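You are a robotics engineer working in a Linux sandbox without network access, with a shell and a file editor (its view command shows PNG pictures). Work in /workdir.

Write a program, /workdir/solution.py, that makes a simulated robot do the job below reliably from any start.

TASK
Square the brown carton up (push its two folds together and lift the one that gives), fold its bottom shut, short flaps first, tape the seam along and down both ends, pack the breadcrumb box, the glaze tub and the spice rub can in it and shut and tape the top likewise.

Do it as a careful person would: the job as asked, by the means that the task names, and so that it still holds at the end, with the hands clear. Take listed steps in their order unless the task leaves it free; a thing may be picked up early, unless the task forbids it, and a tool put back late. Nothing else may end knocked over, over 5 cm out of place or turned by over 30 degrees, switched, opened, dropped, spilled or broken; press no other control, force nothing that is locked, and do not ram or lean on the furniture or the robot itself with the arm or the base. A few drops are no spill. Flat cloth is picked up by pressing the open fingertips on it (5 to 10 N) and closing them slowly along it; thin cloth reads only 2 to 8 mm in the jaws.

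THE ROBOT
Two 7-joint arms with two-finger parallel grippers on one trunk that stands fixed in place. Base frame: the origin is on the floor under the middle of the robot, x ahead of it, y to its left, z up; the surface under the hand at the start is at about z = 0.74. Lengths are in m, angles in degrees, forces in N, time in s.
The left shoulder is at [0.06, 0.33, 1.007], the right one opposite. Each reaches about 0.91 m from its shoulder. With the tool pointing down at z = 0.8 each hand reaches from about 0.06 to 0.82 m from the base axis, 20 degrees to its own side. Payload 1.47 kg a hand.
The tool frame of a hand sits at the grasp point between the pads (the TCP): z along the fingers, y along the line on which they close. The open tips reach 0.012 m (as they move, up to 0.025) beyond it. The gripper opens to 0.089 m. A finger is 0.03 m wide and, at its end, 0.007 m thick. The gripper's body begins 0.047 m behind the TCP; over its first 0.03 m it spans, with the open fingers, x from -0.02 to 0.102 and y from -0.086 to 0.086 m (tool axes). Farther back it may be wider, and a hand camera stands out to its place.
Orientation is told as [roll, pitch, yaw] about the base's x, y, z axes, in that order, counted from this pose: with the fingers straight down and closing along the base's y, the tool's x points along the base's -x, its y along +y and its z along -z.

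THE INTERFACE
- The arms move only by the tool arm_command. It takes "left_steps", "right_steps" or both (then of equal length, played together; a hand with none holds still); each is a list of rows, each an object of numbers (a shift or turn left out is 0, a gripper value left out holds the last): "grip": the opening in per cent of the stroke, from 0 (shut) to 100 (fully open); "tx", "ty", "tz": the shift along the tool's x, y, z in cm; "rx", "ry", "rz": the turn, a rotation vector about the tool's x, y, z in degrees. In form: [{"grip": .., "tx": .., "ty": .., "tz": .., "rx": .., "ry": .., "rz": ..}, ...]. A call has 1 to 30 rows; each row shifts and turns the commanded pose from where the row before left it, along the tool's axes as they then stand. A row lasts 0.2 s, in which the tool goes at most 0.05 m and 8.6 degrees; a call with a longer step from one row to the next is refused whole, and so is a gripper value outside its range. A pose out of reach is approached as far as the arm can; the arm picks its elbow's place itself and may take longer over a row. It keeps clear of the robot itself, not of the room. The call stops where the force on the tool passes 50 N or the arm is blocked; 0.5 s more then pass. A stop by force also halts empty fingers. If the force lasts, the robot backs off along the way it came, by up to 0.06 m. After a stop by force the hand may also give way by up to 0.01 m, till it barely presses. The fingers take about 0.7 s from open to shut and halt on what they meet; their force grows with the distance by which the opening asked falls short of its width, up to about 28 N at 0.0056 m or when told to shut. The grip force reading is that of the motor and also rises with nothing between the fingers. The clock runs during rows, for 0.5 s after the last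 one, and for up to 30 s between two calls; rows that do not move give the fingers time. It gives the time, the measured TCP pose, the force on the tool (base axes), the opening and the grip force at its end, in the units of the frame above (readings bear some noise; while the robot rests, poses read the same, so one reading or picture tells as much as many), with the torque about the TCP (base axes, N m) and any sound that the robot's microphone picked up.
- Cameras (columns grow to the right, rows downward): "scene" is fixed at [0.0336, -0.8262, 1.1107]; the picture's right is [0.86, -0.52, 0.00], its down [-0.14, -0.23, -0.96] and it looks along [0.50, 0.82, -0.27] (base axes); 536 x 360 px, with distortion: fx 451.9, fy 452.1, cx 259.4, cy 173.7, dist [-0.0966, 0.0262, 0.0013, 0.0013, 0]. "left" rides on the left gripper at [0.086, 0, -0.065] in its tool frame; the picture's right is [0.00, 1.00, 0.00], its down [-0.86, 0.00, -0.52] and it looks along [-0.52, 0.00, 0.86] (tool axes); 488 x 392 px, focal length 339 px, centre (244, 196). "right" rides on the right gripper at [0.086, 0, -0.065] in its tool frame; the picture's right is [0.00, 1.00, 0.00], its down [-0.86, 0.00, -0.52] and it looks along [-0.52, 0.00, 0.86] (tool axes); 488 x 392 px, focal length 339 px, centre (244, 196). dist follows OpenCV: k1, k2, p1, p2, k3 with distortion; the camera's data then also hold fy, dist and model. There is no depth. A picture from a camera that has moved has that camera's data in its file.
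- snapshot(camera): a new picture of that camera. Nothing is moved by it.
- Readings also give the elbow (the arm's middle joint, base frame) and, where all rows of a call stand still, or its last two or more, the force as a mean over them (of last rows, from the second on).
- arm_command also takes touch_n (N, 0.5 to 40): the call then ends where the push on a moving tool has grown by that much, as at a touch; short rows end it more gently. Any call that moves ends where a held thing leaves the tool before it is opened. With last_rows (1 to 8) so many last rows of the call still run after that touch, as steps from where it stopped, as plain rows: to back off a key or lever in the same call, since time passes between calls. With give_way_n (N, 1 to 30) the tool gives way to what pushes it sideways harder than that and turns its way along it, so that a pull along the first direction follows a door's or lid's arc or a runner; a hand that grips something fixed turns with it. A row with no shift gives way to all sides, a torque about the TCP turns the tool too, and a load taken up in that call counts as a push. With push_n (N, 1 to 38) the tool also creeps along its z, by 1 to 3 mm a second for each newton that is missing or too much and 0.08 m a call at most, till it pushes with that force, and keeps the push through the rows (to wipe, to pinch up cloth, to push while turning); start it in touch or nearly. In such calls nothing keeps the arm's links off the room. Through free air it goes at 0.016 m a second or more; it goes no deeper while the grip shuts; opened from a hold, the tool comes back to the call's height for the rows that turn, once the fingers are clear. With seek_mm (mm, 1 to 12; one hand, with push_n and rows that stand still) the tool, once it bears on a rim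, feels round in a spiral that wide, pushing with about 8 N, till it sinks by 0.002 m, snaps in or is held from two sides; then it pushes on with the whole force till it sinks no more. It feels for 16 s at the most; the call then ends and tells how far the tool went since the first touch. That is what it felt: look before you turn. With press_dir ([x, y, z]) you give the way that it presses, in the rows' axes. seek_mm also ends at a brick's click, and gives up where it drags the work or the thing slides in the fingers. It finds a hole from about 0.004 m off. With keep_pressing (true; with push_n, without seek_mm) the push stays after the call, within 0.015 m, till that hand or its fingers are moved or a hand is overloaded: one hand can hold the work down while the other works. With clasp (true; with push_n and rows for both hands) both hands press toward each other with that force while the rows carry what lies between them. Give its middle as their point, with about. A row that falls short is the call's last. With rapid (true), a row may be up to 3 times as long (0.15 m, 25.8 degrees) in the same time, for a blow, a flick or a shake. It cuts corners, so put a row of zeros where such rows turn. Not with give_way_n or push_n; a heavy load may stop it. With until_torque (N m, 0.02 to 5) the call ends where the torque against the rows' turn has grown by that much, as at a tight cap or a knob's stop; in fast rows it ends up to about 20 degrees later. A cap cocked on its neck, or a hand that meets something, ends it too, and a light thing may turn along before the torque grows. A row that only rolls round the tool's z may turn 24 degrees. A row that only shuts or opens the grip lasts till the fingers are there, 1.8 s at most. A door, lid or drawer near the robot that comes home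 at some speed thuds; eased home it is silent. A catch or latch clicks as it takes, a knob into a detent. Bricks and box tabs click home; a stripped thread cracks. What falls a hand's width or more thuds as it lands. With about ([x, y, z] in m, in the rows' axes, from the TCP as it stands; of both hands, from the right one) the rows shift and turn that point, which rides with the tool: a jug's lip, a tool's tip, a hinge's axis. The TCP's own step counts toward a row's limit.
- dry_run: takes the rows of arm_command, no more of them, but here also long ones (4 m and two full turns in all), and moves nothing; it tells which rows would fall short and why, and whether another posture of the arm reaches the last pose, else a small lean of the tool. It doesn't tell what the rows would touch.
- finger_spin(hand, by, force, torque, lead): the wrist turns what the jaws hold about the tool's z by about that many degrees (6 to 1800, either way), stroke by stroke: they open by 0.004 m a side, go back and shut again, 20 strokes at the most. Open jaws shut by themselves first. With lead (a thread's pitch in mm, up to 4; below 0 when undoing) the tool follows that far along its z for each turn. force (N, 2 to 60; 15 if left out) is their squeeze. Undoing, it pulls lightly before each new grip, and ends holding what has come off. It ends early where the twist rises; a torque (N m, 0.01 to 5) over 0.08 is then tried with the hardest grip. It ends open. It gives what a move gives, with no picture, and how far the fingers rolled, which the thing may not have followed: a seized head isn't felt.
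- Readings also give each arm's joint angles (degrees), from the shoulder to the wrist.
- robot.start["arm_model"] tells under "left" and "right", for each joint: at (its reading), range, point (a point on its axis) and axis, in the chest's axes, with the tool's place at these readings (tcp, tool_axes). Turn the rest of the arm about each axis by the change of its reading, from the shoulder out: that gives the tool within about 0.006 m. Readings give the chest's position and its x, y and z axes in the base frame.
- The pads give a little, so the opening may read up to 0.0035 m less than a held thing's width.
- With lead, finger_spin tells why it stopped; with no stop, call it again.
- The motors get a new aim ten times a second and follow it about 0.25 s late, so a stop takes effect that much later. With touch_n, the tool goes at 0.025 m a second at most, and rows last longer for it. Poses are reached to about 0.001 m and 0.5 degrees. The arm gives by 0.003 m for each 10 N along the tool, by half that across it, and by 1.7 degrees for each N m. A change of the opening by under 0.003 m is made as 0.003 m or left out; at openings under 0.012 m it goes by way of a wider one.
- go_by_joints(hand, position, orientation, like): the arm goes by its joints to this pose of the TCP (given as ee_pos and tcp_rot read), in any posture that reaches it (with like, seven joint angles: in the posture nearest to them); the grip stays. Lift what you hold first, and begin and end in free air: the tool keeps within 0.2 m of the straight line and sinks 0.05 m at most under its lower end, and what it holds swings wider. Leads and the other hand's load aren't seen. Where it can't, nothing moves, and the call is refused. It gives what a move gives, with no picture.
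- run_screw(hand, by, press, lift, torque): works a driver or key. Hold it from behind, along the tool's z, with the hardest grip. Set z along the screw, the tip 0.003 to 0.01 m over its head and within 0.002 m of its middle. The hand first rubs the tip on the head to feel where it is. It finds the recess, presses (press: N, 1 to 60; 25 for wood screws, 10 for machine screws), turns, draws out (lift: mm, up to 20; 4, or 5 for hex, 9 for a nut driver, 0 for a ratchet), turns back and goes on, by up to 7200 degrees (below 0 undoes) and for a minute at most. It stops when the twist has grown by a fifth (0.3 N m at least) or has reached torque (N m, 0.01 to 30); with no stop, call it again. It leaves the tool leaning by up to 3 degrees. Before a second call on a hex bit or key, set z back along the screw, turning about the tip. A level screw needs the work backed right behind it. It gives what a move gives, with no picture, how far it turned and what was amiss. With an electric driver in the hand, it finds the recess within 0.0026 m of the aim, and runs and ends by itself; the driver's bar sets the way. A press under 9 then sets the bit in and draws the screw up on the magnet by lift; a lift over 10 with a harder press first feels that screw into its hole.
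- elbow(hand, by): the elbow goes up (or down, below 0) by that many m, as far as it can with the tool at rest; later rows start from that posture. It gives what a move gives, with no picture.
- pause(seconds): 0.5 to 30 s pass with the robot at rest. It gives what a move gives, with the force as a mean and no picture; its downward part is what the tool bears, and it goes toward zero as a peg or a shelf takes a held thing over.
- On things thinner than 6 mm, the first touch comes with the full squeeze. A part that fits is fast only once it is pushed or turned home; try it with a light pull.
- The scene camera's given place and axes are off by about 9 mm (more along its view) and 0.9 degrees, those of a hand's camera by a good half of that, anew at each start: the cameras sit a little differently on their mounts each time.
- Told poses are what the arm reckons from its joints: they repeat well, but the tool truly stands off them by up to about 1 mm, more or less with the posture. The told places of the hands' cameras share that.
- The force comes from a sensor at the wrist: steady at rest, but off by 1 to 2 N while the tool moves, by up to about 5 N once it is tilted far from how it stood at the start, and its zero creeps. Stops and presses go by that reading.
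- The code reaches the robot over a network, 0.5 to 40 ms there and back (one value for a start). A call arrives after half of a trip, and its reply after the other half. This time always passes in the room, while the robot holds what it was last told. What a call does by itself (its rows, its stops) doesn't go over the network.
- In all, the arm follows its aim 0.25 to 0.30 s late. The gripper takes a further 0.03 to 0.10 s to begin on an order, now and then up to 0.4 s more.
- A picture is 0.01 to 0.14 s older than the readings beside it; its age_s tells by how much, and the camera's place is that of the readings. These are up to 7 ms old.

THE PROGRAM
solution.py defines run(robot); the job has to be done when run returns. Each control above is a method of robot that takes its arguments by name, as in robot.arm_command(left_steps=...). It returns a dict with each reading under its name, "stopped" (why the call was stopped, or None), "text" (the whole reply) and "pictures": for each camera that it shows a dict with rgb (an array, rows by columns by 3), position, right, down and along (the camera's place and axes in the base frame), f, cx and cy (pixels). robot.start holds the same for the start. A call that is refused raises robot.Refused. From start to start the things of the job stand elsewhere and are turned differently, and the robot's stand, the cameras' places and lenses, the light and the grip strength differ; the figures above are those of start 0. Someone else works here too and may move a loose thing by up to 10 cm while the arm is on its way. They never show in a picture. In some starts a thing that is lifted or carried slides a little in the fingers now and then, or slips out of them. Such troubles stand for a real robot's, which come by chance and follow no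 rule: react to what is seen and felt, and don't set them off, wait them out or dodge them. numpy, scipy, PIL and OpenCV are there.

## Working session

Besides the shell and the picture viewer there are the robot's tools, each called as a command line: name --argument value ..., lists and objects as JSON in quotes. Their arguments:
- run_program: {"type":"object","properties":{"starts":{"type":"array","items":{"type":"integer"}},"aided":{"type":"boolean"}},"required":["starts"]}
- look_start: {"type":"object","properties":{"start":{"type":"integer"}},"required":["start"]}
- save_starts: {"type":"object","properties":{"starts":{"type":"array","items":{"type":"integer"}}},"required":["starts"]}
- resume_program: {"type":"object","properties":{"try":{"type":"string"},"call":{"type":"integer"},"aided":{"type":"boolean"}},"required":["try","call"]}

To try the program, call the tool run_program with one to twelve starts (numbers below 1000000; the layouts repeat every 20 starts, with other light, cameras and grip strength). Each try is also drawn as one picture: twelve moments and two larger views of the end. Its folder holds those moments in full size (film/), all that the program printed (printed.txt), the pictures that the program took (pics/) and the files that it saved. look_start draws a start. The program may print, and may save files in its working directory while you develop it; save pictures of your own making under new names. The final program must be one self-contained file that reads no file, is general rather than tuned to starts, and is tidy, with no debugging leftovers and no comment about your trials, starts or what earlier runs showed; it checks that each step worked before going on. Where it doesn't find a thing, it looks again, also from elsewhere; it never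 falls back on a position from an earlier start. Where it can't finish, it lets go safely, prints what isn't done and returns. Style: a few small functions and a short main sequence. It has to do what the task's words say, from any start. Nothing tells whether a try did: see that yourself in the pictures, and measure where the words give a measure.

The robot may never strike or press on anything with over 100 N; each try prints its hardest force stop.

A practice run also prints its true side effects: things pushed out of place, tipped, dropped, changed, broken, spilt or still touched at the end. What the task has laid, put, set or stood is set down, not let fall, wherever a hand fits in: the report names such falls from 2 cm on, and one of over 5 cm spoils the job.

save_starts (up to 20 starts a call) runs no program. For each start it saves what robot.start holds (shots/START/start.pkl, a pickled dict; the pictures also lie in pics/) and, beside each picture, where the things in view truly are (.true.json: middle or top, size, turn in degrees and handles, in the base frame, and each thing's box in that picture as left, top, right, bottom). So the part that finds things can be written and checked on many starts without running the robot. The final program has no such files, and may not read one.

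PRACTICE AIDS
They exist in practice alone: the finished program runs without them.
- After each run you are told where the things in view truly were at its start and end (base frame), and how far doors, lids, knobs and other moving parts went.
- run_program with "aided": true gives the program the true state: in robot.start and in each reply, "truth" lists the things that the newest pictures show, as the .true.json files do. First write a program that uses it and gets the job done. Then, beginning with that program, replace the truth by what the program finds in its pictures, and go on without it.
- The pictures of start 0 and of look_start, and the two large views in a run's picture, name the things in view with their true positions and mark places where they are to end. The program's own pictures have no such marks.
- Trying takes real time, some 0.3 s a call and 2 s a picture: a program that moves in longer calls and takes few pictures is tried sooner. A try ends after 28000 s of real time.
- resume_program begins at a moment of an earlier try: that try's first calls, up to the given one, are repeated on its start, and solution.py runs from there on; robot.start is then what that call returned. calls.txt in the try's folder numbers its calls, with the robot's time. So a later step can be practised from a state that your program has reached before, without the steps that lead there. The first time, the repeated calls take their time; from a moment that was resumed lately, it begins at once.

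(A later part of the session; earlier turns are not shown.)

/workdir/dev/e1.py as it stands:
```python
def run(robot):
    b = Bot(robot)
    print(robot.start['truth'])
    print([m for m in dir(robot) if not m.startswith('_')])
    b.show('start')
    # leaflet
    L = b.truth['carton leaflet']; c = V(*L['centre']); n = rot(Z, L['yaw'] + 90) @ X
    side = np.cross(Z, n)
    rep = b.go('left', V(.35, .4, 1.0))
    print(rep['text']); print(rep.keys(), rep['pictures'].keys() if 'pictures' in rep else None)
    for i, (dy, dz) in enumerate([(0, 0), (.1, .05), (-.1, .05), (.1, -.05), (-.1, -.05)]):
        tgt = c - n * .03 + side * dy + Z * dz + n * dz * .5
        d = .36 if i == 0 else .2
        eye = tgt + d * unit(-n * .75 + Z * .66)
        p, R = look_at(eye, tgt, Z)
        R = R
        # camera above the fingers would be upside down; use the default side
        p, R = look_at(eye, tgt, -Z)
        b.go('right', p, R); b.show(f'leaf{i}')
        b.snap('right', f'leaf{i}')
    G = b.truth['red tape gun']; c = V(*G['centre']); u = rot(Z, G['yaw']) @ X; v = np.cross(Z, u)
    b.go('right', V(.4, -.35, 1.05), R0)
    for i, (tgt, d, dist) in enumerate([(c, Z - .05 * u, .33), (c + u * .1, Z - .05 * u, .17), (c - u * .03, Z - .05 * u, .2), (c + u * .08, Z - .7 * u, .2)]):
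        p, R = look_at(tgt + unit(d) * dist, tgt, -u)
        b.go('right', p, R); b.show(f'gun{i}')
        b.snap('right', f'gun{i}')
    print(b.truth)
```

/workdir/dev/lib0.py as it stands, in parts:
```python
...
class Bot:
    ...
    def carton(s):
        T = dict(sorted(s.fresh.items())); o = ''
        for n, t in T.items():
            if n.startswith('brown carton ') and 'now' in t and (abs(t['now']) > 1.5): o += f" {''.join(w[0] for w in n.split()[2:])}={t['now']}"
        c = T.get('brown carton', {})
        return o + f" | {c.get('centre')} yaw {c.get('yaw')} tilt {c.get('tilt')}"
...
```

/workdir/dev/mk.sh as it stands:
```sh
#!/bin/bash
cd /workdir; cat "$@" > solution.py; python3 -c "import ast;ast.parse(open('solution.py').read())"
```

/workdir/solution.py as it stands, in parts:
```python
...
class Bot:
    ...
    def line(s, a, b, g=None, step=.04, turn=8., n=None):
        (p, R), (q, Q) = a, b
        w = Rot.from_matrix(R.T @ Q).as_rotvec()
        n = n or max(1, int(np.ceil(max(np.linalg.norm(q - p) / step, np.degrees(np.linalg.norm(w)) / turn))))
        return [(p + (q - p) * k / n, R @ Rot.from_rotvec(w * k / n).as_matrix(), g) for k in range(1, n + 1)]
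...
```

View /tmp/s.png

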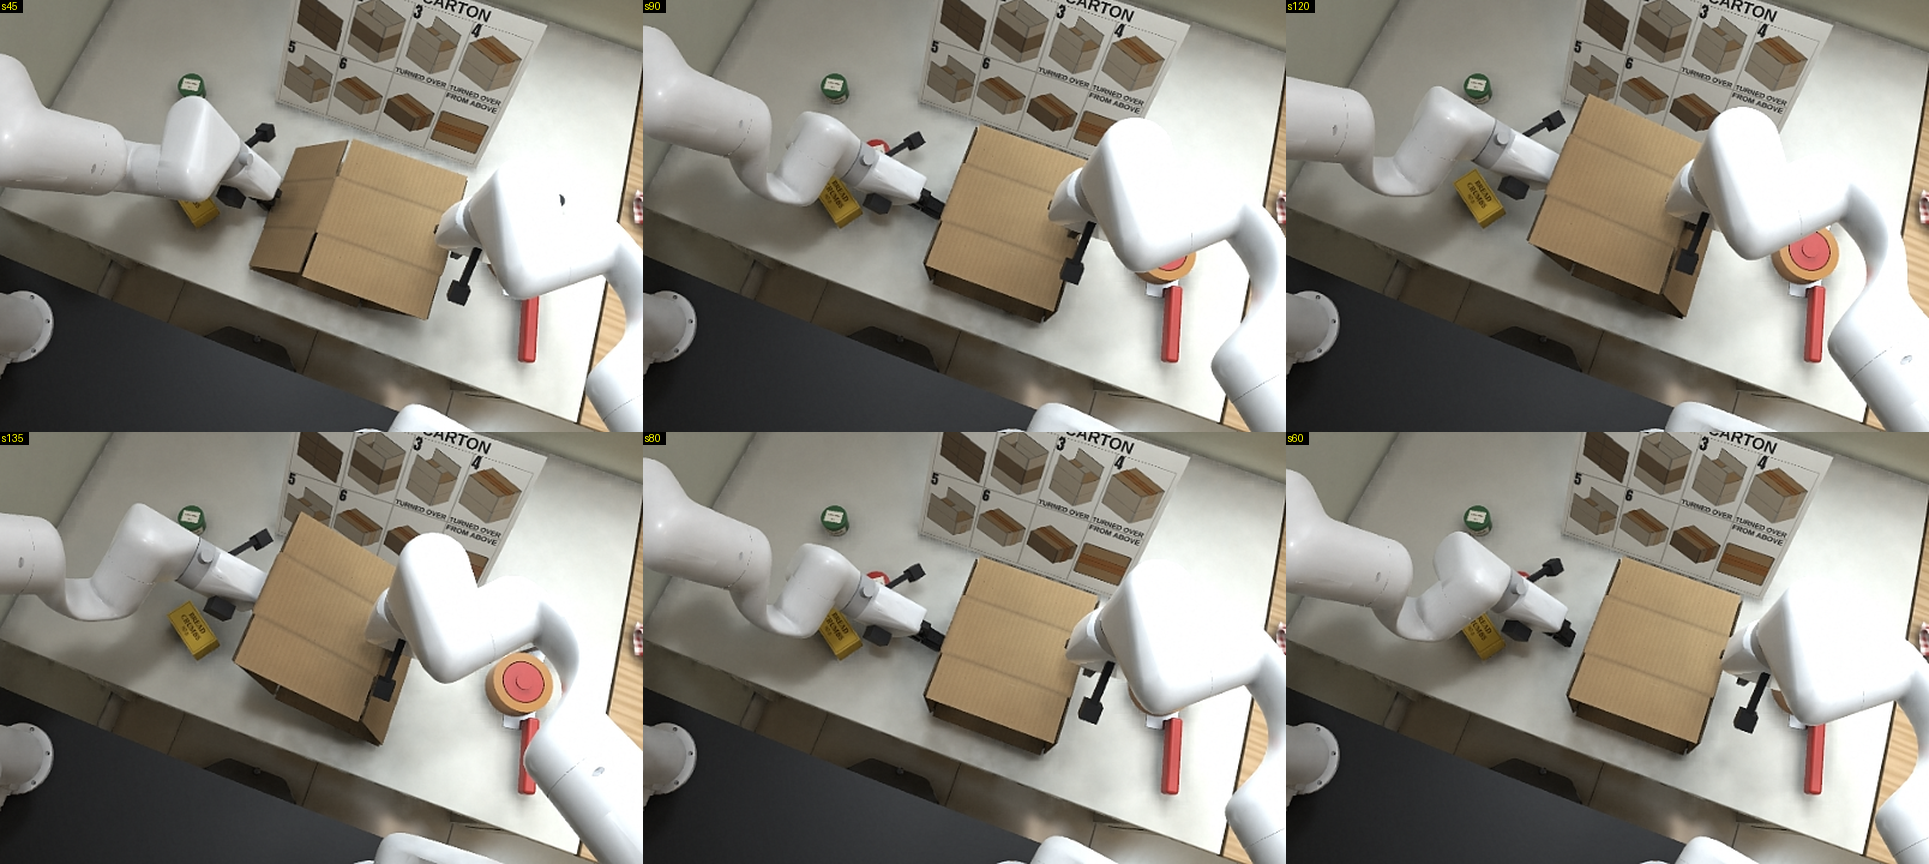

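```bash
cd /workdir; cat > dev/layouts.py <<'E'
import json,glob,pickle,numpy as np
def truth(i):
    T={}
    for f in glob.glob(f'/workdir/shots/{i}/pics/*.true.json'):
        d=json.load(open(f)); d=d if isinstance(d,list) else d.get('things',d)
        for t in d: T[t['name']]=t
    return T
E
python3 - <<'E'
import sys; sys.path.insert(0,'dev')
from layouts import *
print(truth(5)['brown carton back top flap']); print(truth(5)['brown carton']); print(truth(5)['carton leaflet'])
for i in range(20):
    T=truth(i); print(i,[n.replace('brown carton','bc') for n in T if 'brown' in n][:9] if 'brown carton' not in T else '')
E
cut -d' ' -f2- runs/020_start5/calls.txt | awk '{if(p!="" && $3=="go_by_joints") printf "%.1f ", $1-p; p=$1}'; head -3 runs/020_start5/calls.txt
```

```text
{'name': 'brown carton back top flap', 'centre': [0.519, -0.223, 0.751], 'handles': [[0.549, -0.223, 0.751]], 'moves': 'turns', 'axis': [0.0, 1.0, 0.0], 'pivot': [0.481, -0.223, 0.751], 'now': 0.0, 'shut_open': [90.0, 0.0], 'box': [0, 131, 21, 184]}
{'name': 'brown carton', 'centre': [0.43, -0.073, 0.742], 'size': [0.21, 0.101, 0.004], 'yaw': -90.0, 'tilt': 0, 'foot_top_z': [0.74, 0.743], 'box': [104, 37, 126, 128]}
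{'name': 'carton leaflet', 'centre': [0.734, -0.148, 0.873], 'size': [0.42, 0.193, 0.265], 'yaw': -90.0, 'tilt': 0, 'foot_top_z': [0.74, 1.005], 'box': [0, 228, 178, 392]}
0 
1 
2 ['bc inside', 'bc back top flap', 'bc back wall', 'bc right top flap', 'bc right wall', 'bc back bottom flap', 'bc front top flap', 'bc left top flap', 'bc right bottom flap']
3 
4 ['bc inside', 'bc left top flap', 'bc front top flap', 'bc left wall', 'bc back top flap', 'bc back wall', 'bc left bottom flap', 'bc front bottom flap', 'bc back bottom flap']
5 
6 
7 ['bc inside', 'bc back top flap', 'bc front top flap', 'bc left top flap', 'bc back wall', 'bc left wall', 'bc back bottom flap', 'bc front bottom flap', 'bc left bottom flap']
8 ['bc inside', 'bc back top flap', 'bc back wall', 'bc right top flap', 'bc right wall', 'bc front top flap', 'bc left top flap', 'bc left wall', 'bc back bottom flap']
9 ['bc inside', 'bc back wall', 'bc back top flap', 'bc front top flap', 'bc left top flap', 'bc left wall', 'bc back bottom flap', 'bc front bottom flap', 'bc left bottom flap']
10 ['bc inside', 'bc left top flap', 'bc front top flap', 'bc left wall', 'bc back top flap', 'bc back wall', 'bc left bottom flap', 'bc front bottom flap', 'bc back bottom flap']
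11 
12 
13 
14 
15 
16 
17 
18 
19 
1.9 2.0 4.1 2.5 1.8 3.5 1.8 2.7 3.8 4.6 1 4.6 s go_by_joints
2 6.5 s go_by_joints
3 8.8 s arm_command
```

```bash
cd /workdir; cat >> dev/layouts.py <<'E'
def flat(T):
    t=next(T[n] for n in ['brown carton back top flap'] if n in T)
    b=T['brown carton back wall']; a=np.array(t['centre'][:2])-b['centre'][:2]; ax=np.array(t['axis'][:2])
    u=-ax/np.linalg.norm(ax); 
    return np.array(b['centre'][:2])-u*.075, u     # middle of the flat carton
E
python3 - <<'E'
import sys; sys.path.insert(0,'dev')
from layouts import *
for i in range(20):
    T=truth(i); c,u=flat(T); a=np.array([-u[1],u[0]])
    o=''
    for n in ['breadcrumb box','glaze tub','spice rub can']:
        t=T[n]; p=np.array(t['centre'][:2]); y=np.radians(t['yaw']); e=np.array([np.cos(y),np.sin(y)]); f=np.array([-e[1],e[0]])
        P=np.array([p+e*s*.0475+f*r*.026 for s in np.linspace(-1,1,9) for r in (-1,0,1)]) if 'box' in n else p+.027*np.array([[np.cos(k),np.sin(k)] for k in np.linspace(0,6.3,30)])
        q=np.column_stack([-(P-c)@u-.18,(P-c)@a]); k=q[np.abs(q[:,1])<.035]
        o+=' %s(%.3f,a%.2f|%s)'%(n[0],q[:,0].min(),(p-c)@a,'%.3f'%k[:,0].min() if len(k) else '-')
    g=T.get('red tape gun')
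    if g:
        y=np.radians(g['yaw']); e=np.array([np.cos(y),np.sin(y)]); f=np.array([-e[1],e[0]]); r=np.array(g['centre'][:2])+e*.04+f*.0095
        o+=' roll(%.3f,a%.2f)'%((r-c)@u-.18-.053,(r-c)@a)
    L=T.get('carton leaflet')
    if L:
        y=np.radians(L['yaw']); n=np.array([-np.sin(y),np.cos(y)]); ft=np.array(L['centre'][:2])-n*.0965
        o+=' foot@-.1=%.2f gap %.3f'%(ft[0]+(ft[1]+.1)*n[1]/n[0], min((ft-(c+u*s*.18+a*.127))@n for s in (-1,1)))
    print('%2d'%i,c.round(2),round(np.degrees(np.arctan2(u[1],u[0]))),'minx %.2f'%min((c+u*s*.18-a*.127)[0] for s in (-1,1)),o)
E
```

```text
 0 [ 0.38 -0.1 ] -80 minx 0.22  b(0.044,a-0.08|0.092) g(0.038,a0.15|-) s(0.098,a0.06|-) foot@-.1=0.61 gap 0.075
 1 [ 0.48 -0.14] -72 minx 0.30  b(0.016,a0.07|0.028) g(0.226,a0.30|-) s(0.200,a0.01|0.200) roll(0.008,a-0.01) foot@-.1=0.64 gap 0.035
 2 [ 0.33 -0.16] -79 minx 0.17  b(0.065,a-0.01|0.065) g(0.062,a0.16|-) s(0.172,a0.17|-) foot@-.1=0.60 gap 0.132
 3 [ 0.44 -0.15] -77 minx 0.27  b(0.151,a0.07|0.166) g(0.039,a0.02|0.039) s(0.002,a0.22|-) roll(0.091,a0.04) foot@-.1=0.70 gap 0.123
 4 [ 0.41 -0.03] -96 minx 0.27  b(0.237,a0.06|0.237) g(0.031,a0.10|-) s(0.210,a-0.08|-) foot@-.1=0.70 gap 0.144
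 5 [ 0.43 -0.15] -90 minx 0.30  b(0.039,a-0.04|0.059) g(0.027,a0.06|0.051) s(0.164,a0.17|-) roll(0.087,a0.07) foot@-.1=0.64 gap 0.081
 6 [ 0.5  -0.13] -78 minx 0.34  b(0.142,a0.05|0.161) g(0.050,a-0.09|-) s(0.151,a0.15|-) foot@-.1=0.66 gap -0.003
 7 [ 0.37 -0.12] -86 minx 0.23  b(0.057,a0.14|-) g(0.158,a-0.02|0.158) s(0.231,a0.10|-) roll(0.073,a0.06) foot@-.1=0.59 gap 0.080
 8 [ 0.39 -0.1 ] -68 minx 0.20  b(-0.022,a0.20|-) g(0.105,a0.26|-) s(0.108,a0.12|-) foot@-.1=0.62 gap 0.043
 9 [ 0.38 -0.18] -103 minx 0.22  b(0.054,a-0.09|-) g(0.115,a0.05|0.123) s(0.196,a-0.14|-) roll(-0.012,a0.24) foot@-.1=0.68 gap 0.132
10 [ 0.39 -0.09] -94 minx 0.25  b(0.107,a-0.15|-) g(0.251,a-0.01|0.251) s(0.221,a0.13|-) foot@-.1=0.59 gap 0.059
11 [ 0.42 -0.1 ] -124 minx 0.22  b(-0.052,a-0.25|-) g(0.109,a-0.09|-) s(0.219,a-0.03|0.219)
12 [ 0.54 -0.15] -109 minx 0.36  b(-0.008,a-0.15|-) g(0.088,a-0.20|-) s(0.150,a0.01|0.150) roll(0.053,a0.16) foot@-.1=0.74 gap 0.018
13 [ 0.49 -0.19] -84 minx 0.35  b(0.043,a-0.04|0.069) g(0.080,a0.11|-) s(0.198,a0.04|0.199) roll(0.036,a0.10)
14 [ 0.43 -0.09] -121 minx 0.23  b(0.159,a-0.03|0.160) g(0.023,a-0.11|-) s(0.023,a-0.30|-) roll(0.013,a0.16) foot@-.1=0.64 gap 0.034
15 [ 0.54 -0.08] -89 minx 0.41  b(-0.028,a-0.19|-) g(0.077,a-0.15|-) s(0.104,a0.03|0.104) roll(0.031,a-0.05)
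16 [ 0.49 -0.08] -88 minx 0.35  b(0.062,a0.04|0.083) g(0.094,a-0.17|-) s(-0.025,a-0.16|-) foot@-.1=0.63 gap 0.007
17 [ 0.48 -0.08] -80 minx 0.33  b(0.200,a0.10|-) g(0.062,a0.27|-) s(0.024,a0.14|-)
18 [ 0.43 -0.14] -105 minx 0.26  b(0.008,a-0.18|-) g(0.072,a-0.06|-) s(0.146,a-0.17|-)
19 [ 0.55 -0.01] -82 minx 0.39  b(0.154,a0.05|0.154) g(0.074,a-0.14|-) s(0.078,a-0.02|0.078) foot@-.1=0.70 gap 0.010
```

```bash
cd /workdir
python3 - <<'E'
import pickle,numpy as np,cv2
print(cv2.__version__, hasattr(cv2,'SIFT_create'))
for i in range(20):
    s=pickle.load(open(f'/workdir/shots/{i}/start.pkl','rb'))
    o=''
    for h in ('left','right'):
        c=s['pictures'][h]
        from scipy.spatial.transform import Rotation as Rot
        R=Rot.from_euler('xyz',s[h+'_tcp_rot'],degrees=True).as_matrix()@np.diag([-1.,1,-1])
        o+=f" | {c['rgb'].shape[:2]} f={c['f']:.0f} {c.get('dist')} at {(R.T@(np.array(c['position'])-s[h+'_ee_pos'])).round(3)} {(R.T@c['along']).round(2)}"
    print(i,o, s['chest position'], s['arm_model']['left']['point'][0])
print(s['pictures']['left'].keys())
E
grep -v NOTE runs/013_start5/printed.txt | cut -c1-150 | tail -12
```

```text
4.12.0 True
0  | (392, 488) f=339 None at [ 0.088  0.    -0.066] [-0.52  0.    0.86] | (392, 488) f=339 None at [ 0.087  0.001 -0.065] [-0.52  0.    0.86] [-0.0001, 0.0, 1.0069] [0.06, 0.33, 0.0]
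1  | (392, 488) f=339 None at [ 0.087 -0.    -0.065] [-0.52  0.    0.86] | (392, 488) f=339 None at [ 0.087  0.    -0.065] [-0.52  0.    0.86] [-0.0, -0.0001, 1.007] [0.06, 0.33, 0.0]
2  | (392, 488) f=339 None at [ 0.086  0.002 -0.066] [-0.52 -0.    0.86] | (392, 488) f=339 None at [ 0.086  0.001 -0.065] [-0.52  0.    0.86] [0.0, 0.0, 1.007] [0.06, 0.33, 0.0]
3  | (392, 488) f=339 None at [ 0.087  0.    -0.064] [-0.52 -0.    0.86] | (392, 488) f=339 None at [ 0.087  0.    -0.066] [-0.52 -0.    0.86] [-0.0001, -0.0001, 1.0071] [0.06, 0.33, 0.0]
4  | (392, 488) f=339 None at [ 0.085 -0.001 -0.066] [-0.52 -0.    0.86] | (392, 488) f=339 None at [ 0.086 -0.001 -0.065] [-0.52 -0.    0.86] [-0.0001, 0.0001, 1.007] [0.06, 0.33, 0.0]
5  | (392, 488) f=339 None at [ 0.086  0.001 -0.065] [-0.52  0.    0.86] | (392, 488) f=339 None at [ 0.085  0.    -0.064] [-0.52  0.    0.86] [-0.0001, -0.0, 1.007] [0.06, 0.33, 0.0]
6  | (392, 488) f=339 None at [ 0.085 -0.001 -0.066] [-0.52  0.    0.86] | (392, 488) f=339 None at [ 0.086 -0.001 -0.066] [-0.52  0.    0.86] [0.0, -0.0, 1.0068] [0.06, 0.33, 0.0]
7  | (392, 488) f=339 None at [ 0.088  0.001 -0.066] [-0.52  0.    0.86] | (392, 488) f=339 None at [ 0.087  0.001 -0.065] [-0.52  0.    0.86] [-0.0001, -0.0, 1.0071] [0.06, 0.33, 0.0]
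8  | (392, 488) f=339 None at [ 0.088 -0.001 -0.066] [-0.52 -0.    0.86] | (392, 488) f=339 None at [ 0.087 -0.    -0.065] [-0.52  0.    0.86] [0.0, 0.0001, 1.0069] [0.06, 0.33, 0.0]
9  | (392, 488) f=339 None at [ 0.086 -0.001 -0.065] [-0.52 -0.    0.86] | (392, 488) f=339 None at [ 0.086 -0.001 -0.065] [-0.52 -0.    0.86] [-0.0001, -0.0001, 1.0069] [0.06, 0.33, 0.0]
10  | (392, 488) f=339 None at [ 0.086 -0.002 -0.066] [-0.52  0.    0.86] | (392, 488) f=339 None at [ 0.086 -0.001 -0.065] [-0.52  0.    0.86] [0.0001, 0.0, 1.0069] [0.06, 0.33, 0.0]
11  | (392, 488) f=339 None at [ 0.085  0.    -0.065] [-0.52  0.    0.85] | (392, 488) f=339 None at [ 0.086 -0.    -0.065] [-0.52  0.    0.86] [-0.0001, 0.0001, 1.0071] [0.06, 0.33, 0.0]
12  | (392, 488) f=339 None at [ 0.087  0.002 -0.066] [-0.52 -0.    0.86] | (392, 488) f=339 None at [ 0.086  0.001 -0.066] [-0.52 -0.    0.86] [-0.0, 0.0, 1.007] [0.06, 0.33, 0.0]
13  | (392, 488) f=339 None at [ 0.088 -0.001 -0.066] [-0.52  0.    0.86] | (392, 488) f=339 None at [ 0.087 -0.    -0.065] [-0.52  0.    0.86] [0.0001, 0.0, 1.0069] [0.06, 0.33, 0.0]
14  | (392, 488) f=339 None at [ 0.087 -0.001 -0.065] [-0.52  0.    0.86] | (392, 488) f=339 None at [ 0.087 -0.001 -0.065] [-0.52  0.    0.86] [-0.0001, 0.0, 1.0068] [0.06, 0.33, 0.0]
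15  | (392, 488) f=339 None at [ 0.085 -0.001 -0.065] [-0.52  0.    0.86] | (392, 488) f=339 None at [ 0.086 -0.001 -0.065] [-0.52  0.    0.86] [0.0001, 0.0001, 1.007] [0.06, 0.33, 0.0]
16  | (392, 488) f=339 None at [ 0.086 -0.001 -0.065] [-0.52  0.    0.86] | (392, 488) f=339 None at [ 0.086 -0.001 -0.065] [-0.52 -0.    0.86] [0.0, -0.0, 1.0068] [0.06, 0.33, 0.0]
17  | (392, 488) f=339 None at [ 0.085 -0.001 -0.065] [-0.52  0.    0.86] | (392, 488) f=339 None at [ 0.086 -0.001 -0.065] [-0.52  0.    0.86] [0.0001, -0.0001, 1.0071] [0.06, 0.33, 0.0]
18  | (392, 488) f=339 None at [ 0.085 -0.001 -0.066] [-0.52  0.    0.86] | (392, 488) f=339 None at [ 0.086 -0.001 -0.065] [-0.52  0.    0.86] [-0.0, -0.0001, 1.0071] [0.06, 0.33, 0.0]
19  | (392, 488) f=339 None at [ 0.085 -0.001 -0.065] [-0.52  0.    0.86] | (392, 488) f=339 None at [ 0.086 -0.001 -0.065] [-0.52  0.    0.85] [0.0002, 0.0001, 1.0069] [0.06, 0.33, 0.0]
dict_keys(['position', 'right', 'down', 'along', 'f', 'cx', 'cy', 'age_s', 'rgb'])
ready right 0.11 [-30. -23.  19. 121.  27.  87.  73.] [-23. -17.  32. 143.  36.  55.  74.]
[start] t=91.7 FL=[0.2, 0.5, -0.4] FR=[-0.3, 0.1, 0.9] bw=91.0 lw=89.0 rw=89.0 | [0.344, -0.14, 0.866] yaw -89.0 tilt 90
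[20] t=94.2 FL=[0.2, 5.1, -0.6] FR=[-0.6, -4.7, 0.8] bw=91.0 lbf=19.6 lw=89.0 rbf=17.5 rw=89.0 | [0.344, -0.136, 0.87] yaw -90.0 tilt 90
[45] t=96.5 FL=[-0.1, 3.4, 0.8] FR=[-0.3, -3.6, 2.5] bw=90.9 lbf=49.3 lw=89.2 rbf=35.6 rw=89.2 | [0.344, -0.129, 0.866] yaw -89.0 tilt 90
[90] t=99.4 FL=[1.2, 2.1, 3.2] FR=[-1.3, -0.1, 7.6] bw=90.7 lbf=86.1 lw=89.3 rbf=81.0 rw=89.3 | [0.345, -0.129, 0.866] yaw -89.0 tilt 90
[45] t=102.3 FL=[0.4, 0.7, -0.5] FR=[-0.7, 0.2, 0.6] bw=90.9 lbf=50.0 lw=89.1 rbf=41.0 rw=89.1 | [0.344, -0.129, 0.866] yaw -89.0 tilt 90
[20] t=104.6 FL=[0.3, 0.3, -0.4] FR=[-0.5, 0.0, 0.7] bw=90.9 lbf=44.2 lw=89.1 rbf=41.0 rw=89.1 | [0.344, -0.129, 0.866] yaw -89.0 tilt 90
[110] t=109.1 FL=[0.2, 1.0, 3.4] FR=[0.7, -0.2, 6.5] bw=91.5 lbf=104.6 lw=88.5 rbf=110.6 rw=88.5 | [0.344, -0.132, 0.866] yaw -89.0 tilt 90
[60] t=112.2 FL=[0.2, 0.8, -0.2] FR=[-0.2, 0.0, 0.8] bw=91.6 lbf=62.1 lw=88.4 rbf=57.9 rw=88.4 | [0.343, -0.132, 0.866] yaw -89.0 tilt 90
[135] t=116.1 FL=[0.5, -0.4, 3.1] FR=[-0.1, 1.5, 4.6] bw=91.6 lbf=127.3 lw=88.4 rbf=138.3 rw=88.4 | [0.343, -0.133, 0.866] yaw -89.0 tilt 90
[80] t=119.3 FL=[0.2, 1.0, -0.1] FR=[-0.2, -0.3, 1.3] bw=91.8 lbf=80.1 lw=88.2 rbf=77.9 rw=88.2 | [0.343, -0.133, 0.866] yaw -89.0 tilt 90
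[end] t=126.3 FL=[0.4, 0.4, -0.7] FR=[-0.4, 0.1, 0.7] bw=91.8 lbf=67.7 lw=88.2 rbf=73.9 rw=88.2 | [0.343, -0.133, 0.866] yaw -89.0 tilt 90
```

```bash
mkdir -p /workdir/src; cd /workdir; cat > src/1_base.py <<'E'
"""Squares a flat carton, tapes its bottom, packs three goods in it and tapes its top."""
import itertools
from typing import NamedTuple

import cv2
import numpy as np
from scipy.optimize import least_squares, minimize
from scipy.spatial.transform import Rotation

X, Y, Z = np.eye(3)
HANDS = ("left", "right")
SIDE = {"left": 1, "right": -1}
TOOL_DOWN = np.diag([-1.0, 1.0, -1.0])
TABLE = 0.74
CRUISE = 1.08           # height at which the hands pass over everything
TIP = 0.0244            # reach of the shut fingertips beyond the TCP
FINGER = 0.015          # half the width of a finger


class Trouble(Exception):
    """A step did not work out."""


class Slipped(Trouble):
    """A carried thing left the fingers."""


# ---------------------------------------------------------------- geometry

def vec(*values):
    return np.array(values, float)


def unit(v):
    return v / np.linalg.norm(v)


def turn(axis, degrees):
    return Rotation.from_rotvec(unit(axis) * degrees, degrees=True).as_matrix()


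def toward(a, b, degrees):
    """The direction a, swung by an angle toward the direction b across it."""
    return a * np.cos(np.radians(degrees)) + b * np.sin(np.radians(degrees))


def frame(z, x):
    """Tool axes with the fingers along z and the camera on the side of x."""
    z = unit(z)
    x = unit(x - z * (x @ z))
    return np.column_stack([x, np.cross(z, x), z])


def ramp(value, start, end):
    return float(np.clip((value - start) / (end - start), 0, 1))


class Pose(NamedTuple):
    p: np.ndarray
    R: np.ndarray

    def moved(self, shift):
        return Pose(self.p + shift, self.R)

    def at_height(self, z):
        return Pose(vec(*self.p[:2], z), self.R)

    def turn_to(self, other):
        return Rotation.from_matrix(self.R.T @ other.R).as_rotvec(degrees=True)

    def blend(self, other, k):
        part = Rotation.from_rotvec(self.turn_to(other) * k, degrees=True).as_matrix()
        return Pose(self.p + (other.p - self.p) * k, self.R @ part)

    def steps_to(self, other, step, degrees=8):
        return max(1, int(np.ceil(max(np.linalg.norm(other.p - self.p) / step,
                                      np.linalg.norm(self.turn_to(other)) / degrees))))

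    def line_to(self, other, count):
        return [self.blend(other, (i + 1) / count) for i in range(count)]


def tool_at(point, R, offset):
    """The pose that puts a point given in the tool frame at a place."""
    return Pose(point - R @ offset, R)

E
cat > src/2_arms.py <<'E'

# ---------------------------------------------------------------- arms

class Arm:
    """Kinematics of one arm, used to pick a posture that suits a whole path."""

    def __init__(self, start, hand):
        model, chest = start["arm_model"][hand], np.array(start["chest position"])
        self.side = SIDE[hand]
        self.zero = np.array(model["at"])
        self.low, self.high = np.array(model["range"]).T
        self.points = np.array(model["point"]) + chest
        self.axes = [unit(np.array(axis)) for axis in model["axis"]]
        self.skews = [np.cross(np.eye(3), axis) for axis in self.axes]
        self.tool = Pose(np.array(model["tcp"]) + chest,
                         Rotation.from_matrix(np.array(model["tool_axes"]).T).as_matrix())

    def forward(self, joints):
        """The tool's pose, and a point on each joint's axis with its direction."""
        R, shift, points, axes = np.eye(3), np.zeros(3), [], []
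        for axis, point, skew, angle in zip(self.axes, self.points, self.skews, np.radians(joints - self.zero)):
            points.append(R @ point + shift)
            axes.append(R @ axis)
            part = np.eye(3) + np.sin(angle) * skew + (1 - np.cos(angle)) * skew @ skew
            shift, R = shift + R @ (point - part @ point), R @ part
        return Pose(R @ self.tool.p + shift, R @ self.tool.R), np.array(points), np.array(axes)

    def solve(self, goal, joints, rounds):
        """The joints that the arm would settle in at a pose, or None."""
        for _ in range(rounds):
            pose, points, axes = self.forward(joints)
            error = np.r_[goal.p - pose.p, 0.3 * pose.R @ np.radians(pose.turn_to(goal))]
            if np.linalg.norm(error) < 3e-4:
                return joints
            J = np.vstack([np.cross(axes, pose.p - points).T, 0.3 * axes.T])
            change = J.T @ np.linalg.solve(J @ J.T + 1e-5 * np.eye(6), error)
            joints = np.clip(joints + np.degrees(change) * min(1, 0.4 / np.abs(change).max()), self.low, self.high)
        return None

    def strain(self, joints):
        """Grows near joint limits and a straight wrist, and with an elbow that is low, in or out."""
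        _, points, axes = self.forward(joints)
        margin = np.minimum(joints - self.low, self.high - joints)
        excess = [*(22 - margin) / 7, (35 - joints[3]) / 10, (28 - joints[5]) / 8,
                  (1.2 - points[3][2]) / 0.1, (0.2 - self.side * points[3][1]) / 0.06,
                  ((points[3] + 0.1 * axes[3])[1] - 0.39) / 0.015]
        return float(np.sum(np.maximum(excess, 0) ** 2))

    def path_strain(self, joints, path):
        worst = self.strain(joints)
        for a, b in zip(path, path[1:]):
            for pose in a.line_to(b, a.steps_to(b, 0.06, 15)):
                joints = self.solve(pose, joints, 10)
                if joints is None:
                    return np.inf
                worst = max(worst, self.strain(joints))
        return worst

    def swing_strain(self, start, end):
        """Grows where a swing by the joints strays, sinks or throws the elbow out."""
        a, b = self.forward(start)[0].p, self.forward(end)[0].p
        worst = 0
        for k in (0.2, 0.4, 0.6, 0.8):
            pose, points, axes = self.forward(start + (end - start) * k)
            excess = [np.linalg.norm(pose.p - a - (b - a) * k) / 0.1, (min(a[2], b[2]) - pose.p[2]) / 0.03,
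                      ((points[3] + 0.1 * axes[3])[1] - 0.40) / 0.015]
            worst = max(worst, np.sum(np.maximum(excess, 0) ** 2))
        return worst + np.abs(end - start).max() / 400

    def postures(self, path, now):
        """Postures at a path's first pose as (strain, joints), the easiest first."""
        dx, dy, _ = path[0].p - self.points[0]
        heading = -self.side * np.degrees(np.arctan2(dy, dx))
        seeds = [now] + [vec(heading - swivel, 15, swivel, 120, 0, 60, roll)
                         for swivel in (-50, -20, 0, 25, 55) for roll in (-110, 0, 110)]
        found = []
        for joints in (self.solve(path[0], seed, 40) for seed in seeds):
            if joints is not None and all(np.abs(joints - other).max() > 6 for _, other in found):
                found.append((self.path_strain(joints, path) + self.swing_strain(now, joints), joints))
        return sorted(found, key=lambda item: item[0])


class Hands:
    """Both hands: keeps the last readings and turns paths of poses into rows."""

    def __init__(self, robot):
        self.robot = robot
        self.arms = {hand: Arm(robot.start, hand) for hand in HANDS}
        self.reading = robot.start
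        self.aim = {hand: self.pose(hand) for hand in HANDS}
        self.carrying = set()
        self.sounds = ""

    def pose(self, hand):
        R = Rotation.from_euler("xyz", self.reading[hand + "_tcp_rot"], degrees=True).as_matrix()
        return Pose(np.array(self.reading[hand + "_ee_pos"]), R @ TOOL_DOWN)

    def force(self, hand):
        return np.array(self.reading[hand + "_wrist_force"])

    def width(self, hand):
        return self.reading[hand + "_grip_width"]

    def joints(self, hand):
        return np.array(self.reading[hand + "_joint angles"])

    def note(self, reply):
        self.reading = reply
        self.sounds += " ".join(line for line in reply["text"].splitlines() if line.startswith("heard"))
        if reply["stopped"]:
            self.aim = {hand: self.pose(hand) for hand in HANDS}
        return reply["stopped"] or ""

    def rows(self, hand, poses, grip):
        rows = []
        for a, b in zip([self.aim[hand]] + poses, poses):
            values = np.r_[100 * a.R.T @ (b.p - a.p), a.turn_to(b)]
            rows.append(dict(zip(("tx", "ty", "tz", "rx", "ry", "rz"), map(float, values))))
            if grip is not None:
                rows[-1]["grip"] = float(grip)
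        return rows

    def sample(self, paths, step):
        """Cuts paths into rows, so that the hands reach their waypoints together."""
        poses = {hand: [self.aim[hand]] for hand in paths}
        for i in range(max(map(len, paths.values()))):
            goals = {hand: path[min(i, len(path) - 1)] for hand, path in paths.items()}
            count = max(poses[hand][-1].steps_to(goal, step) for hand, goal in goals.items())
            for hand, goal in goals.items():
                poses[hand] += poses[hand][-1].line_to(goal, count)
        return {hand: path[1:] for hand, path in poses.items()}

    def move(self, paths, step=0.045, grip=None, **options):
        """Follows {hand: waypoints}; tells whether an asked-for touch ended the move."""
        todo = self.sample(paths, step)
        while any(todo.values()):
            steps = {hand + "_steps": self.rows(hand, poses[:30], grip) for hand, poses in todo.items()}
            stop = self.note(self.robot.arm_command(**steps, **options))
            if not stop:
                self.aim.update({hand: poses[:30][-1] for hand, poses in todo.items()})
                todo = {hand: poses[30:] for hand, poses in todo.items()}
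                self.check_arrival(paths)
            elif "as much as was asked" in stop:
                return True
            elif "held thing left" not in stop:
                raise Trouble(f"the arm was stopped: {stop}")
            elif self.carrying & set(paths):
                self.carrying -= set(paths)
                raise Slipped("a thing slipped out of the fingers")
            else:
                gaps = [[self.aim[hand].steps_to(pose, 0.001, 0.5) for pose in poses[:30]] for hand, poses in todo.items()]
                done = int(np.argmin(np.sum(gaps, axis=0)))
                todo = self.sample({hand: poses[done:] for hand, poses in todo.items()}, step * 1.05)
        return False

    def check_arrival(self, hands):
        for hand in hands:
            if self.pose(hand).steps_to(self.aim[hand], 0.02, 8) > 1:
                self.aim[hand] = self.pose(hand)
                raise Trouble(f"the {hand} hand fell short of its aim")

    def shift(self, hand, by, **options):
        return self.move({hand: [self.aim[hand].moved(by)]}, **options)

    def grip(self, hand, opening):
        self.move({hand: [self.aim[hand]]}, grip=opening)

    def rest(self):
        self.note(self.robot.pause(seconds=0.5))

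    def withdraw(self, hands=HANDS, grip=None):
        """Takes hands straight up and over to their own sides."""
        paths = {hand: [self.aim[hand].at_height(max(CRUISE, self.aim[hand].p[2])), aside(hand, self.aim[hand])]
                 for hand in hands}
        paths = {hand: path for hand, path in paths.items()
                 if grip is not None or np.linalg.norm(path[-1].p - self.aim[hand].p) > 0.01}
        if paths:
            self.move(paths, grip=grip)

    def swing(self, hand, path):
        """Goes by the joints to a path's first pose, in the posture that suits the whole path."""
        angles = Rotation.from_matrix(path[0].R @ TOOL_DOWN).as_euler("xyz", degrees=True)
        for strain, joints in self.arms[hand].postures(path, self.joints(hand))[:4]:
            if strain > 15:
                break
            try:
                reply = self.robot.go_by_joints(hand=hand, position=path[0].p.tolist(),
                                                orientation=angles.tolist(), like=joints.tolist())
            except self.robot.Refused:
                continue
            if self.note(reply):
                raise Trouble(f"the arm was stopped: {reply['stopped']}")
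            self.aim[hand] = self.pose(hand)
            return
        raise Trouble(f"the {hand} arm has no posture for its next path")

    def ready(self, paths, grip=None):
        """Brings hands from above to the first poses of their paths."""
        self.withdraw(paths)
        lead = {hand: [aside(hand, path[0]), path[0].at_height(max(CRUISE, path[0].p[2]))]
                for hand, path in paths.items()}
        for hand, path in paths.items():
            self.swing(hand, lead[hand] + path)
        self.move({hand: [lead[hand][1], path[0]] for hand, path in paths.items()}, grip=grip)


def aside(hand, pose):
    """The nearest pose at cruising height that leaves the middle to the other hand."""
    y = max(pose.p[1], 0.1) if hand == "left" else min(pose.p[1], -0.25)
    return Pose(vec(pose.p[0], y, max(CRUISE, pose.p[2])), pose.R)

E
cat > dev/t_survey.py <<'E'

import pickle
from PIL import Image
def eye_pose(eye, target, up):
    along = unit(target - eye); down = -unit(up - along * (up @ along))
    mount = np.column_stack([Y, unit(vec(-0.8566, 0, -0.516)), unit(vec(-0.516, 0, 0.8566))])
    return tool_at(eye, np.column_stack([np.cross(down, along), down, along]) @ mount.T, vec(0.086, 0, -0.065))
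SURVEY = {"left": [((0.45, 0.12, 1.25), (0.62, -0.05), -80), ((0.42, 0.16, 1.25), (0.46, 0.14), 0), ((0.45, 0.22, 1.2), (0.58, -0.08), 60)],
          "right": [((0.45, -0.26, 1.25), (0.62, -0.15), 80), ((0.42, -0.30, 1.25), (0.46, -0.28), 0), ((0.45, -0.36, 1.2), (0.58, -0.1), -60)]}
def run(robot):
    H = Hands(robot); out = [(h, robot.start['pictures'][h]) for h in HANDS]; T = {t['name']: t for t in robot.start['truth']}
    def snap(h):
        r = robot.snapshot(camera=h); out.append((h, r['pictures'][h])); T.update({t['name']: t for t in r['truth']})
        poses.append(H.pose(h))
    poses = [H.pose(h) for h in HANDS]
    H.withdraw()
    for h in HANDS:
        for eye, target, up in SURVEY[h]:
            P = eye_pose(vec(*eye), vec(*target, TABLE), toward(X, Y, up))
            H.swing(h, [P]); print(h, P.p.round(3), H.joints(h), H.reading['t']); snap(h)
        H.withdraw()
    pickle.dump((out, [tuple(p) for p in poses], T), open('survey.pkl', 'wb'))
    if abs(T['brown carton']['centre'][0] - .43) < .002 and abs(T['brown carton']['yaw'] + 90) < .5:
        out.clear(); poses.clear()
        H.swing('right', [Pose(vec(.45, -.25, 1.1), frame(-Z, Y))])
        H.swing('left', [eye_pose(vec(.45, .1, 1.2), vec(.45, -.25, 1.16), Z)])
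        for g in (0, 62, 100):
            H.grip('right', g); snap('left'); poses.append(H.pose('right')); print(H.width('right'))
        pickle.dump((out, [tuple(p) for p in poses]), open('profile.pkl', 'wb'))
E
dev/mk.sh src/1_base.py src/2_arms.py dev/t_survey.py
cat > dev/plan0.py <<'E'
import pickle,sys
exec(open('/workdir/solution.py').read())
for i in (0,4,5):
    s=pickle.load(open(f'/workdir/shots/{i}/start.pkl','rb'))
    for h in HANDS:
        A=Arm(s,h); q=np.array(s[h+'_joint angles'])
        for eye,t,up in SURVEY[h]:
            P=eye_pose(vec(*eye),vec(*t,TABLE),toward(X,Y,up)); w,q=A.postures([P],q)[0]; print(i,h,P.p.round(2),round(w,2),q.round())
A=Arm(s,'left'); P=eye_pose(vec(.45, .1, 1.2), vec(.45, -.25, 1.16), Z); print(P.p, A.postures([P],vec(20,0,0,100,0,60,60))[:1])
E
python3 dev/plan0.py
```

```text
0 left [0.48 0.13 1.15] 5.7 [ -44.  -34.   37.  127.   74.   80. -111.]
0 left [0.39 0.16 1.15] 1.03 [-25. -62.  36. 136.  34.  64.   0.]
0 left [0.45 0.14 1.13] 0.17 [-24. -44.  40. 129.  28.  56.  68.]
0 right [ 0.48 -0.28  1.15] 0.13 [  16.  -27.  -24.  125.   37.   68. -105.]
0 right [ 0.39 -0.3   1.15] 0.28 [-16. -59.  13. 143.  19.  59.  -9.]
0 right [ 0.45 -0.28  1.13] 0.14 [-36. -49.  30. 135.  32.  60.  45.]
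4 left [0.48 0.13 1.15] 0.86 [ -44.  -34.   37.  127.   74.   79. -111.]
4 left [0.39 0.16 1.15] 1.03 [-25. -62.  36. 136.  34.  64.   0.]
4 left [0.45 0.14 1.13] 0.17 [-24. -44.  40. 129.  28.  56.  68.]
4 right [ 0.48 -0.28  1.15] 0.12 [  16.  -27.  -24.  125.   37.   68. -105.]
4 right [ 0.39 -0.3   1.15] 0.28 [-16. -59.  13. 143.  19.  59.  -9.]
4 right [ 0.45 -0.28  1.13] 0.14 [-36. -48.  30. 135.  32.  60.  45.]
5 left [0.48 0.13 1.15] 11.14 [ -44.  -34.   37.  127.   74.   79. -111.]
5 left [0.39 0.16 1.15] 1.03 [-25. -62.  36. 136.  34.  64.   0.]
5 left [0.45 0.14 1.13] 0.17 [-24. -44.  40. 129.  28.  56.  68.]
5 right [ 0.48 -0.28  1.15] 0.18 [-122.   48.  129.  127.    3.   57.  -79.]
5 right [ 0.39 -0.3   1.15] 89.87 [-61. -74.  28. 139.  53.  84. -38.]
5 right [ 0.45 -0.28  1.13] 0.24 [-32. -47.  28. 136.  29.  58.  48.]
[0.45       0.00514937 1.14877152] [(np.float64(11.432641700482128), array([  68.98407038,    2.53972794,  -56.72783679,  136.34377449,
        116.98908051,  101.62498072, -137.41254551]))]
```

```bash
cd /workdir; python3 - <<'E'
import re
s=open('src/2_arms.py').read()
a=s.index('    def swing_strain'); b=s.index('    def postures')
s=s[:a]+'''    def legs(self, start, end):
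        """Postures that lead from one to another while the tool stays near the straight line."""
        a, b, middle = (self.forward(joints)[0].p for joints in (start, end, (start + end) / 2))
        count = int(np.sqrt(np.linalg.norm(middle - (a + b) / 2) / 0.05)) + 1
        legs = []
        for k in np.arange(1, count) / count:
            joints = start + (end - start) * k
            for _ in range(6):
                pose, points, axes = self.forward(joints)
                J = np.cross(axes, pose.p - points).T
                joints = joints + 0.7 * np.degrees(np.linalg.pinv(J) @ (a + (b - a) * k - pose.p))
            legs.append(joints)
        return legs + [end]

    def swing_strain(self, start, end):
        stops = [start] + self.legs(start, end)
        on_way = stops[1:-1] + [(a + b) / 2 for a, b in zip(stops, stops[1:])]
        return max(0, max(map(self.strain, on_way)) - self.strain(start)) / 2 + np.abs(end - start).max() / 400

'''+s[b:]
s=s.replace("(28 - joints[5]) / 8,\n","(28 - joints[5]) / 8, (abs(joints[2]) - 70) / 20,\n")
a=s.index('    def swing(self'); b=s.index('    def ready')
s=s[:a]+'''    def swing(self, hand, path):
        """Goes by the joints to a path's first pose, in the posture that suits the whole path."""
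        arm = self.arms[hand]
        for strain, joints in arm.postures(path, self.joints(hand))[:4]:
            if strain > 15:
                break
            try:
                for leg in arm.legs(self.joints(hand), joints):
                    self.go_by_joints(hand, arm.forward(leg)[0], leg)
                return
            except self.robot.Refused:
                continue
        raise Trouble(f"the {hand} arm has no posture for its next path")

    def go_by_joints(self, hand, pose, joints):
        angles = Rotation.from_matrix(pose.R @ TOOL_DOWN).as_euler("xyz", degrees=True)
        stop = self.note(self.robot.go_by_joints(hand=hand, position=pose.p.tolist(),
                                                 orientation=angles.tolist(), like=joints.tolist()))
        self.aim[hand] = self.pose(hand)
        if stop:
            raise Trouble(f"the arm was stopped: {stop}")

'''+s[b:]
open('src/2_arms.py','w').write(s)
s=open('dev/t_survey.py').read()
s=s.replace("eye_pose(vec(.45, .1, 1.2), vec(.45, -.25, 1.16), Z)","eye_pose(vec(.45, .03, 1.25), vec(.45, -.25, 1.13), Z)")
open('dev/t_survey.py','w').write(s)
s=open('dev/plan0.py').read()
s=s.replace("w,q=A.postures([P],q)[0]; print(i,h,P.p.round(2),round(w,2),q.round())","q0=q; w,q=A.postures([P],q)[0]; print(i,h,P.p.round(2),round(w,2),q.round(),len(A.legs(q0,q)))").replace("vec(.45, .1, 1.2), vec(.45, -.25, 1.16), Z","vec(.45, .03, 1.25), vec(.45, -.25, 1.13), Z")
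open('dev/plan0.py','w').write(s)
E
dev/mk.sh src/1_base.py src/2_arms.py dev/t_survey.py; python3 dev/plan0.py
```

```text
0 left [0.48 0.13 1.15] 0.18 [ -15.  -26.   18.  128.   63.   65. -107.] 1
0 left [0.39 0.16 1.15] 0.3 [-25. -62.  36. 136.  34.  64.   0.] 1
0 left [0.45 0.14 1.13] 0.17 [-24. -44.  40. 129.  28.  56.  68.] 1
0 right [ 0.48 -0.28  1.15] 0.11 [  16.  -27.  -24.  125.   37.   68. -105.] 1
0 right [ 0.39 -0.3   1.15] 0.23 [-23. -60.  17. 143.  25.  62. -15.] 1
0 right [ 0.45 -0.28  1.13] 0.16 [-32. -47.  28. 136.  29.  58.  48.] 1
4 left [0.48 0.13 1.15] 0.69 [ -44.  -34.   37.  127.   74.   79. -111.] 1
4 left [0.39 0.16 1.15] 0.32 [-25. -62.  36. 136.  34.  64.   0.] 1
4 left [0.45 0.14 1.13] 0.17 [-24. -44.  40. 129.  28.  56.  68.] 1
4 right [ 0.48 -0.28  1.15] 0.1 [  16.  -27.  -24.  125.   37.   68. -105.] 1
4 right [ 0.39 -0.3   1.15] 0.23 [-23. -60.  17. 143.  25.  62. -15.] 1
4 right [ 0.45 -0.28  1.13] 0.16 [-32. -47.  28. 136.  29.  58.  48.] 1
5 left [0.48 0.13 1.15] 0.19 [ -15.  -26.   18.  128.   63.   65. -107.] 1
5 left [0.39 0.16 1.15] 0.3 [-25. -62.  36. 136.  34.  64.   0.] 1
5 left [0.45 0.14 1.13] 0.17 [-24. -44.  40. 129.  28.  56.  68.] 1
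5 right [ 0.48 -0.28  1.15] 0.23 [  -7.  -24.   -7.  124.   46.   74. -112.] 2
5 right [ 0.39 -0.3   1.15] 0.25 [-19. -59.  15. 143.  22.  60. -12.] 1
5 right [ 0.45 -0.28  1.13] 0.15 [-32. -47.  28. 136.  29.  58.  48.] 1
[ 0.45       -0.04615728  1.17370407] [(np.float64(0.9657256607148146), array([ -43.46630313,  -13.13844573,   59.53673719,  129.46972149,
        114.41069452,   87.26351343, -122.8647475 ]))]
```

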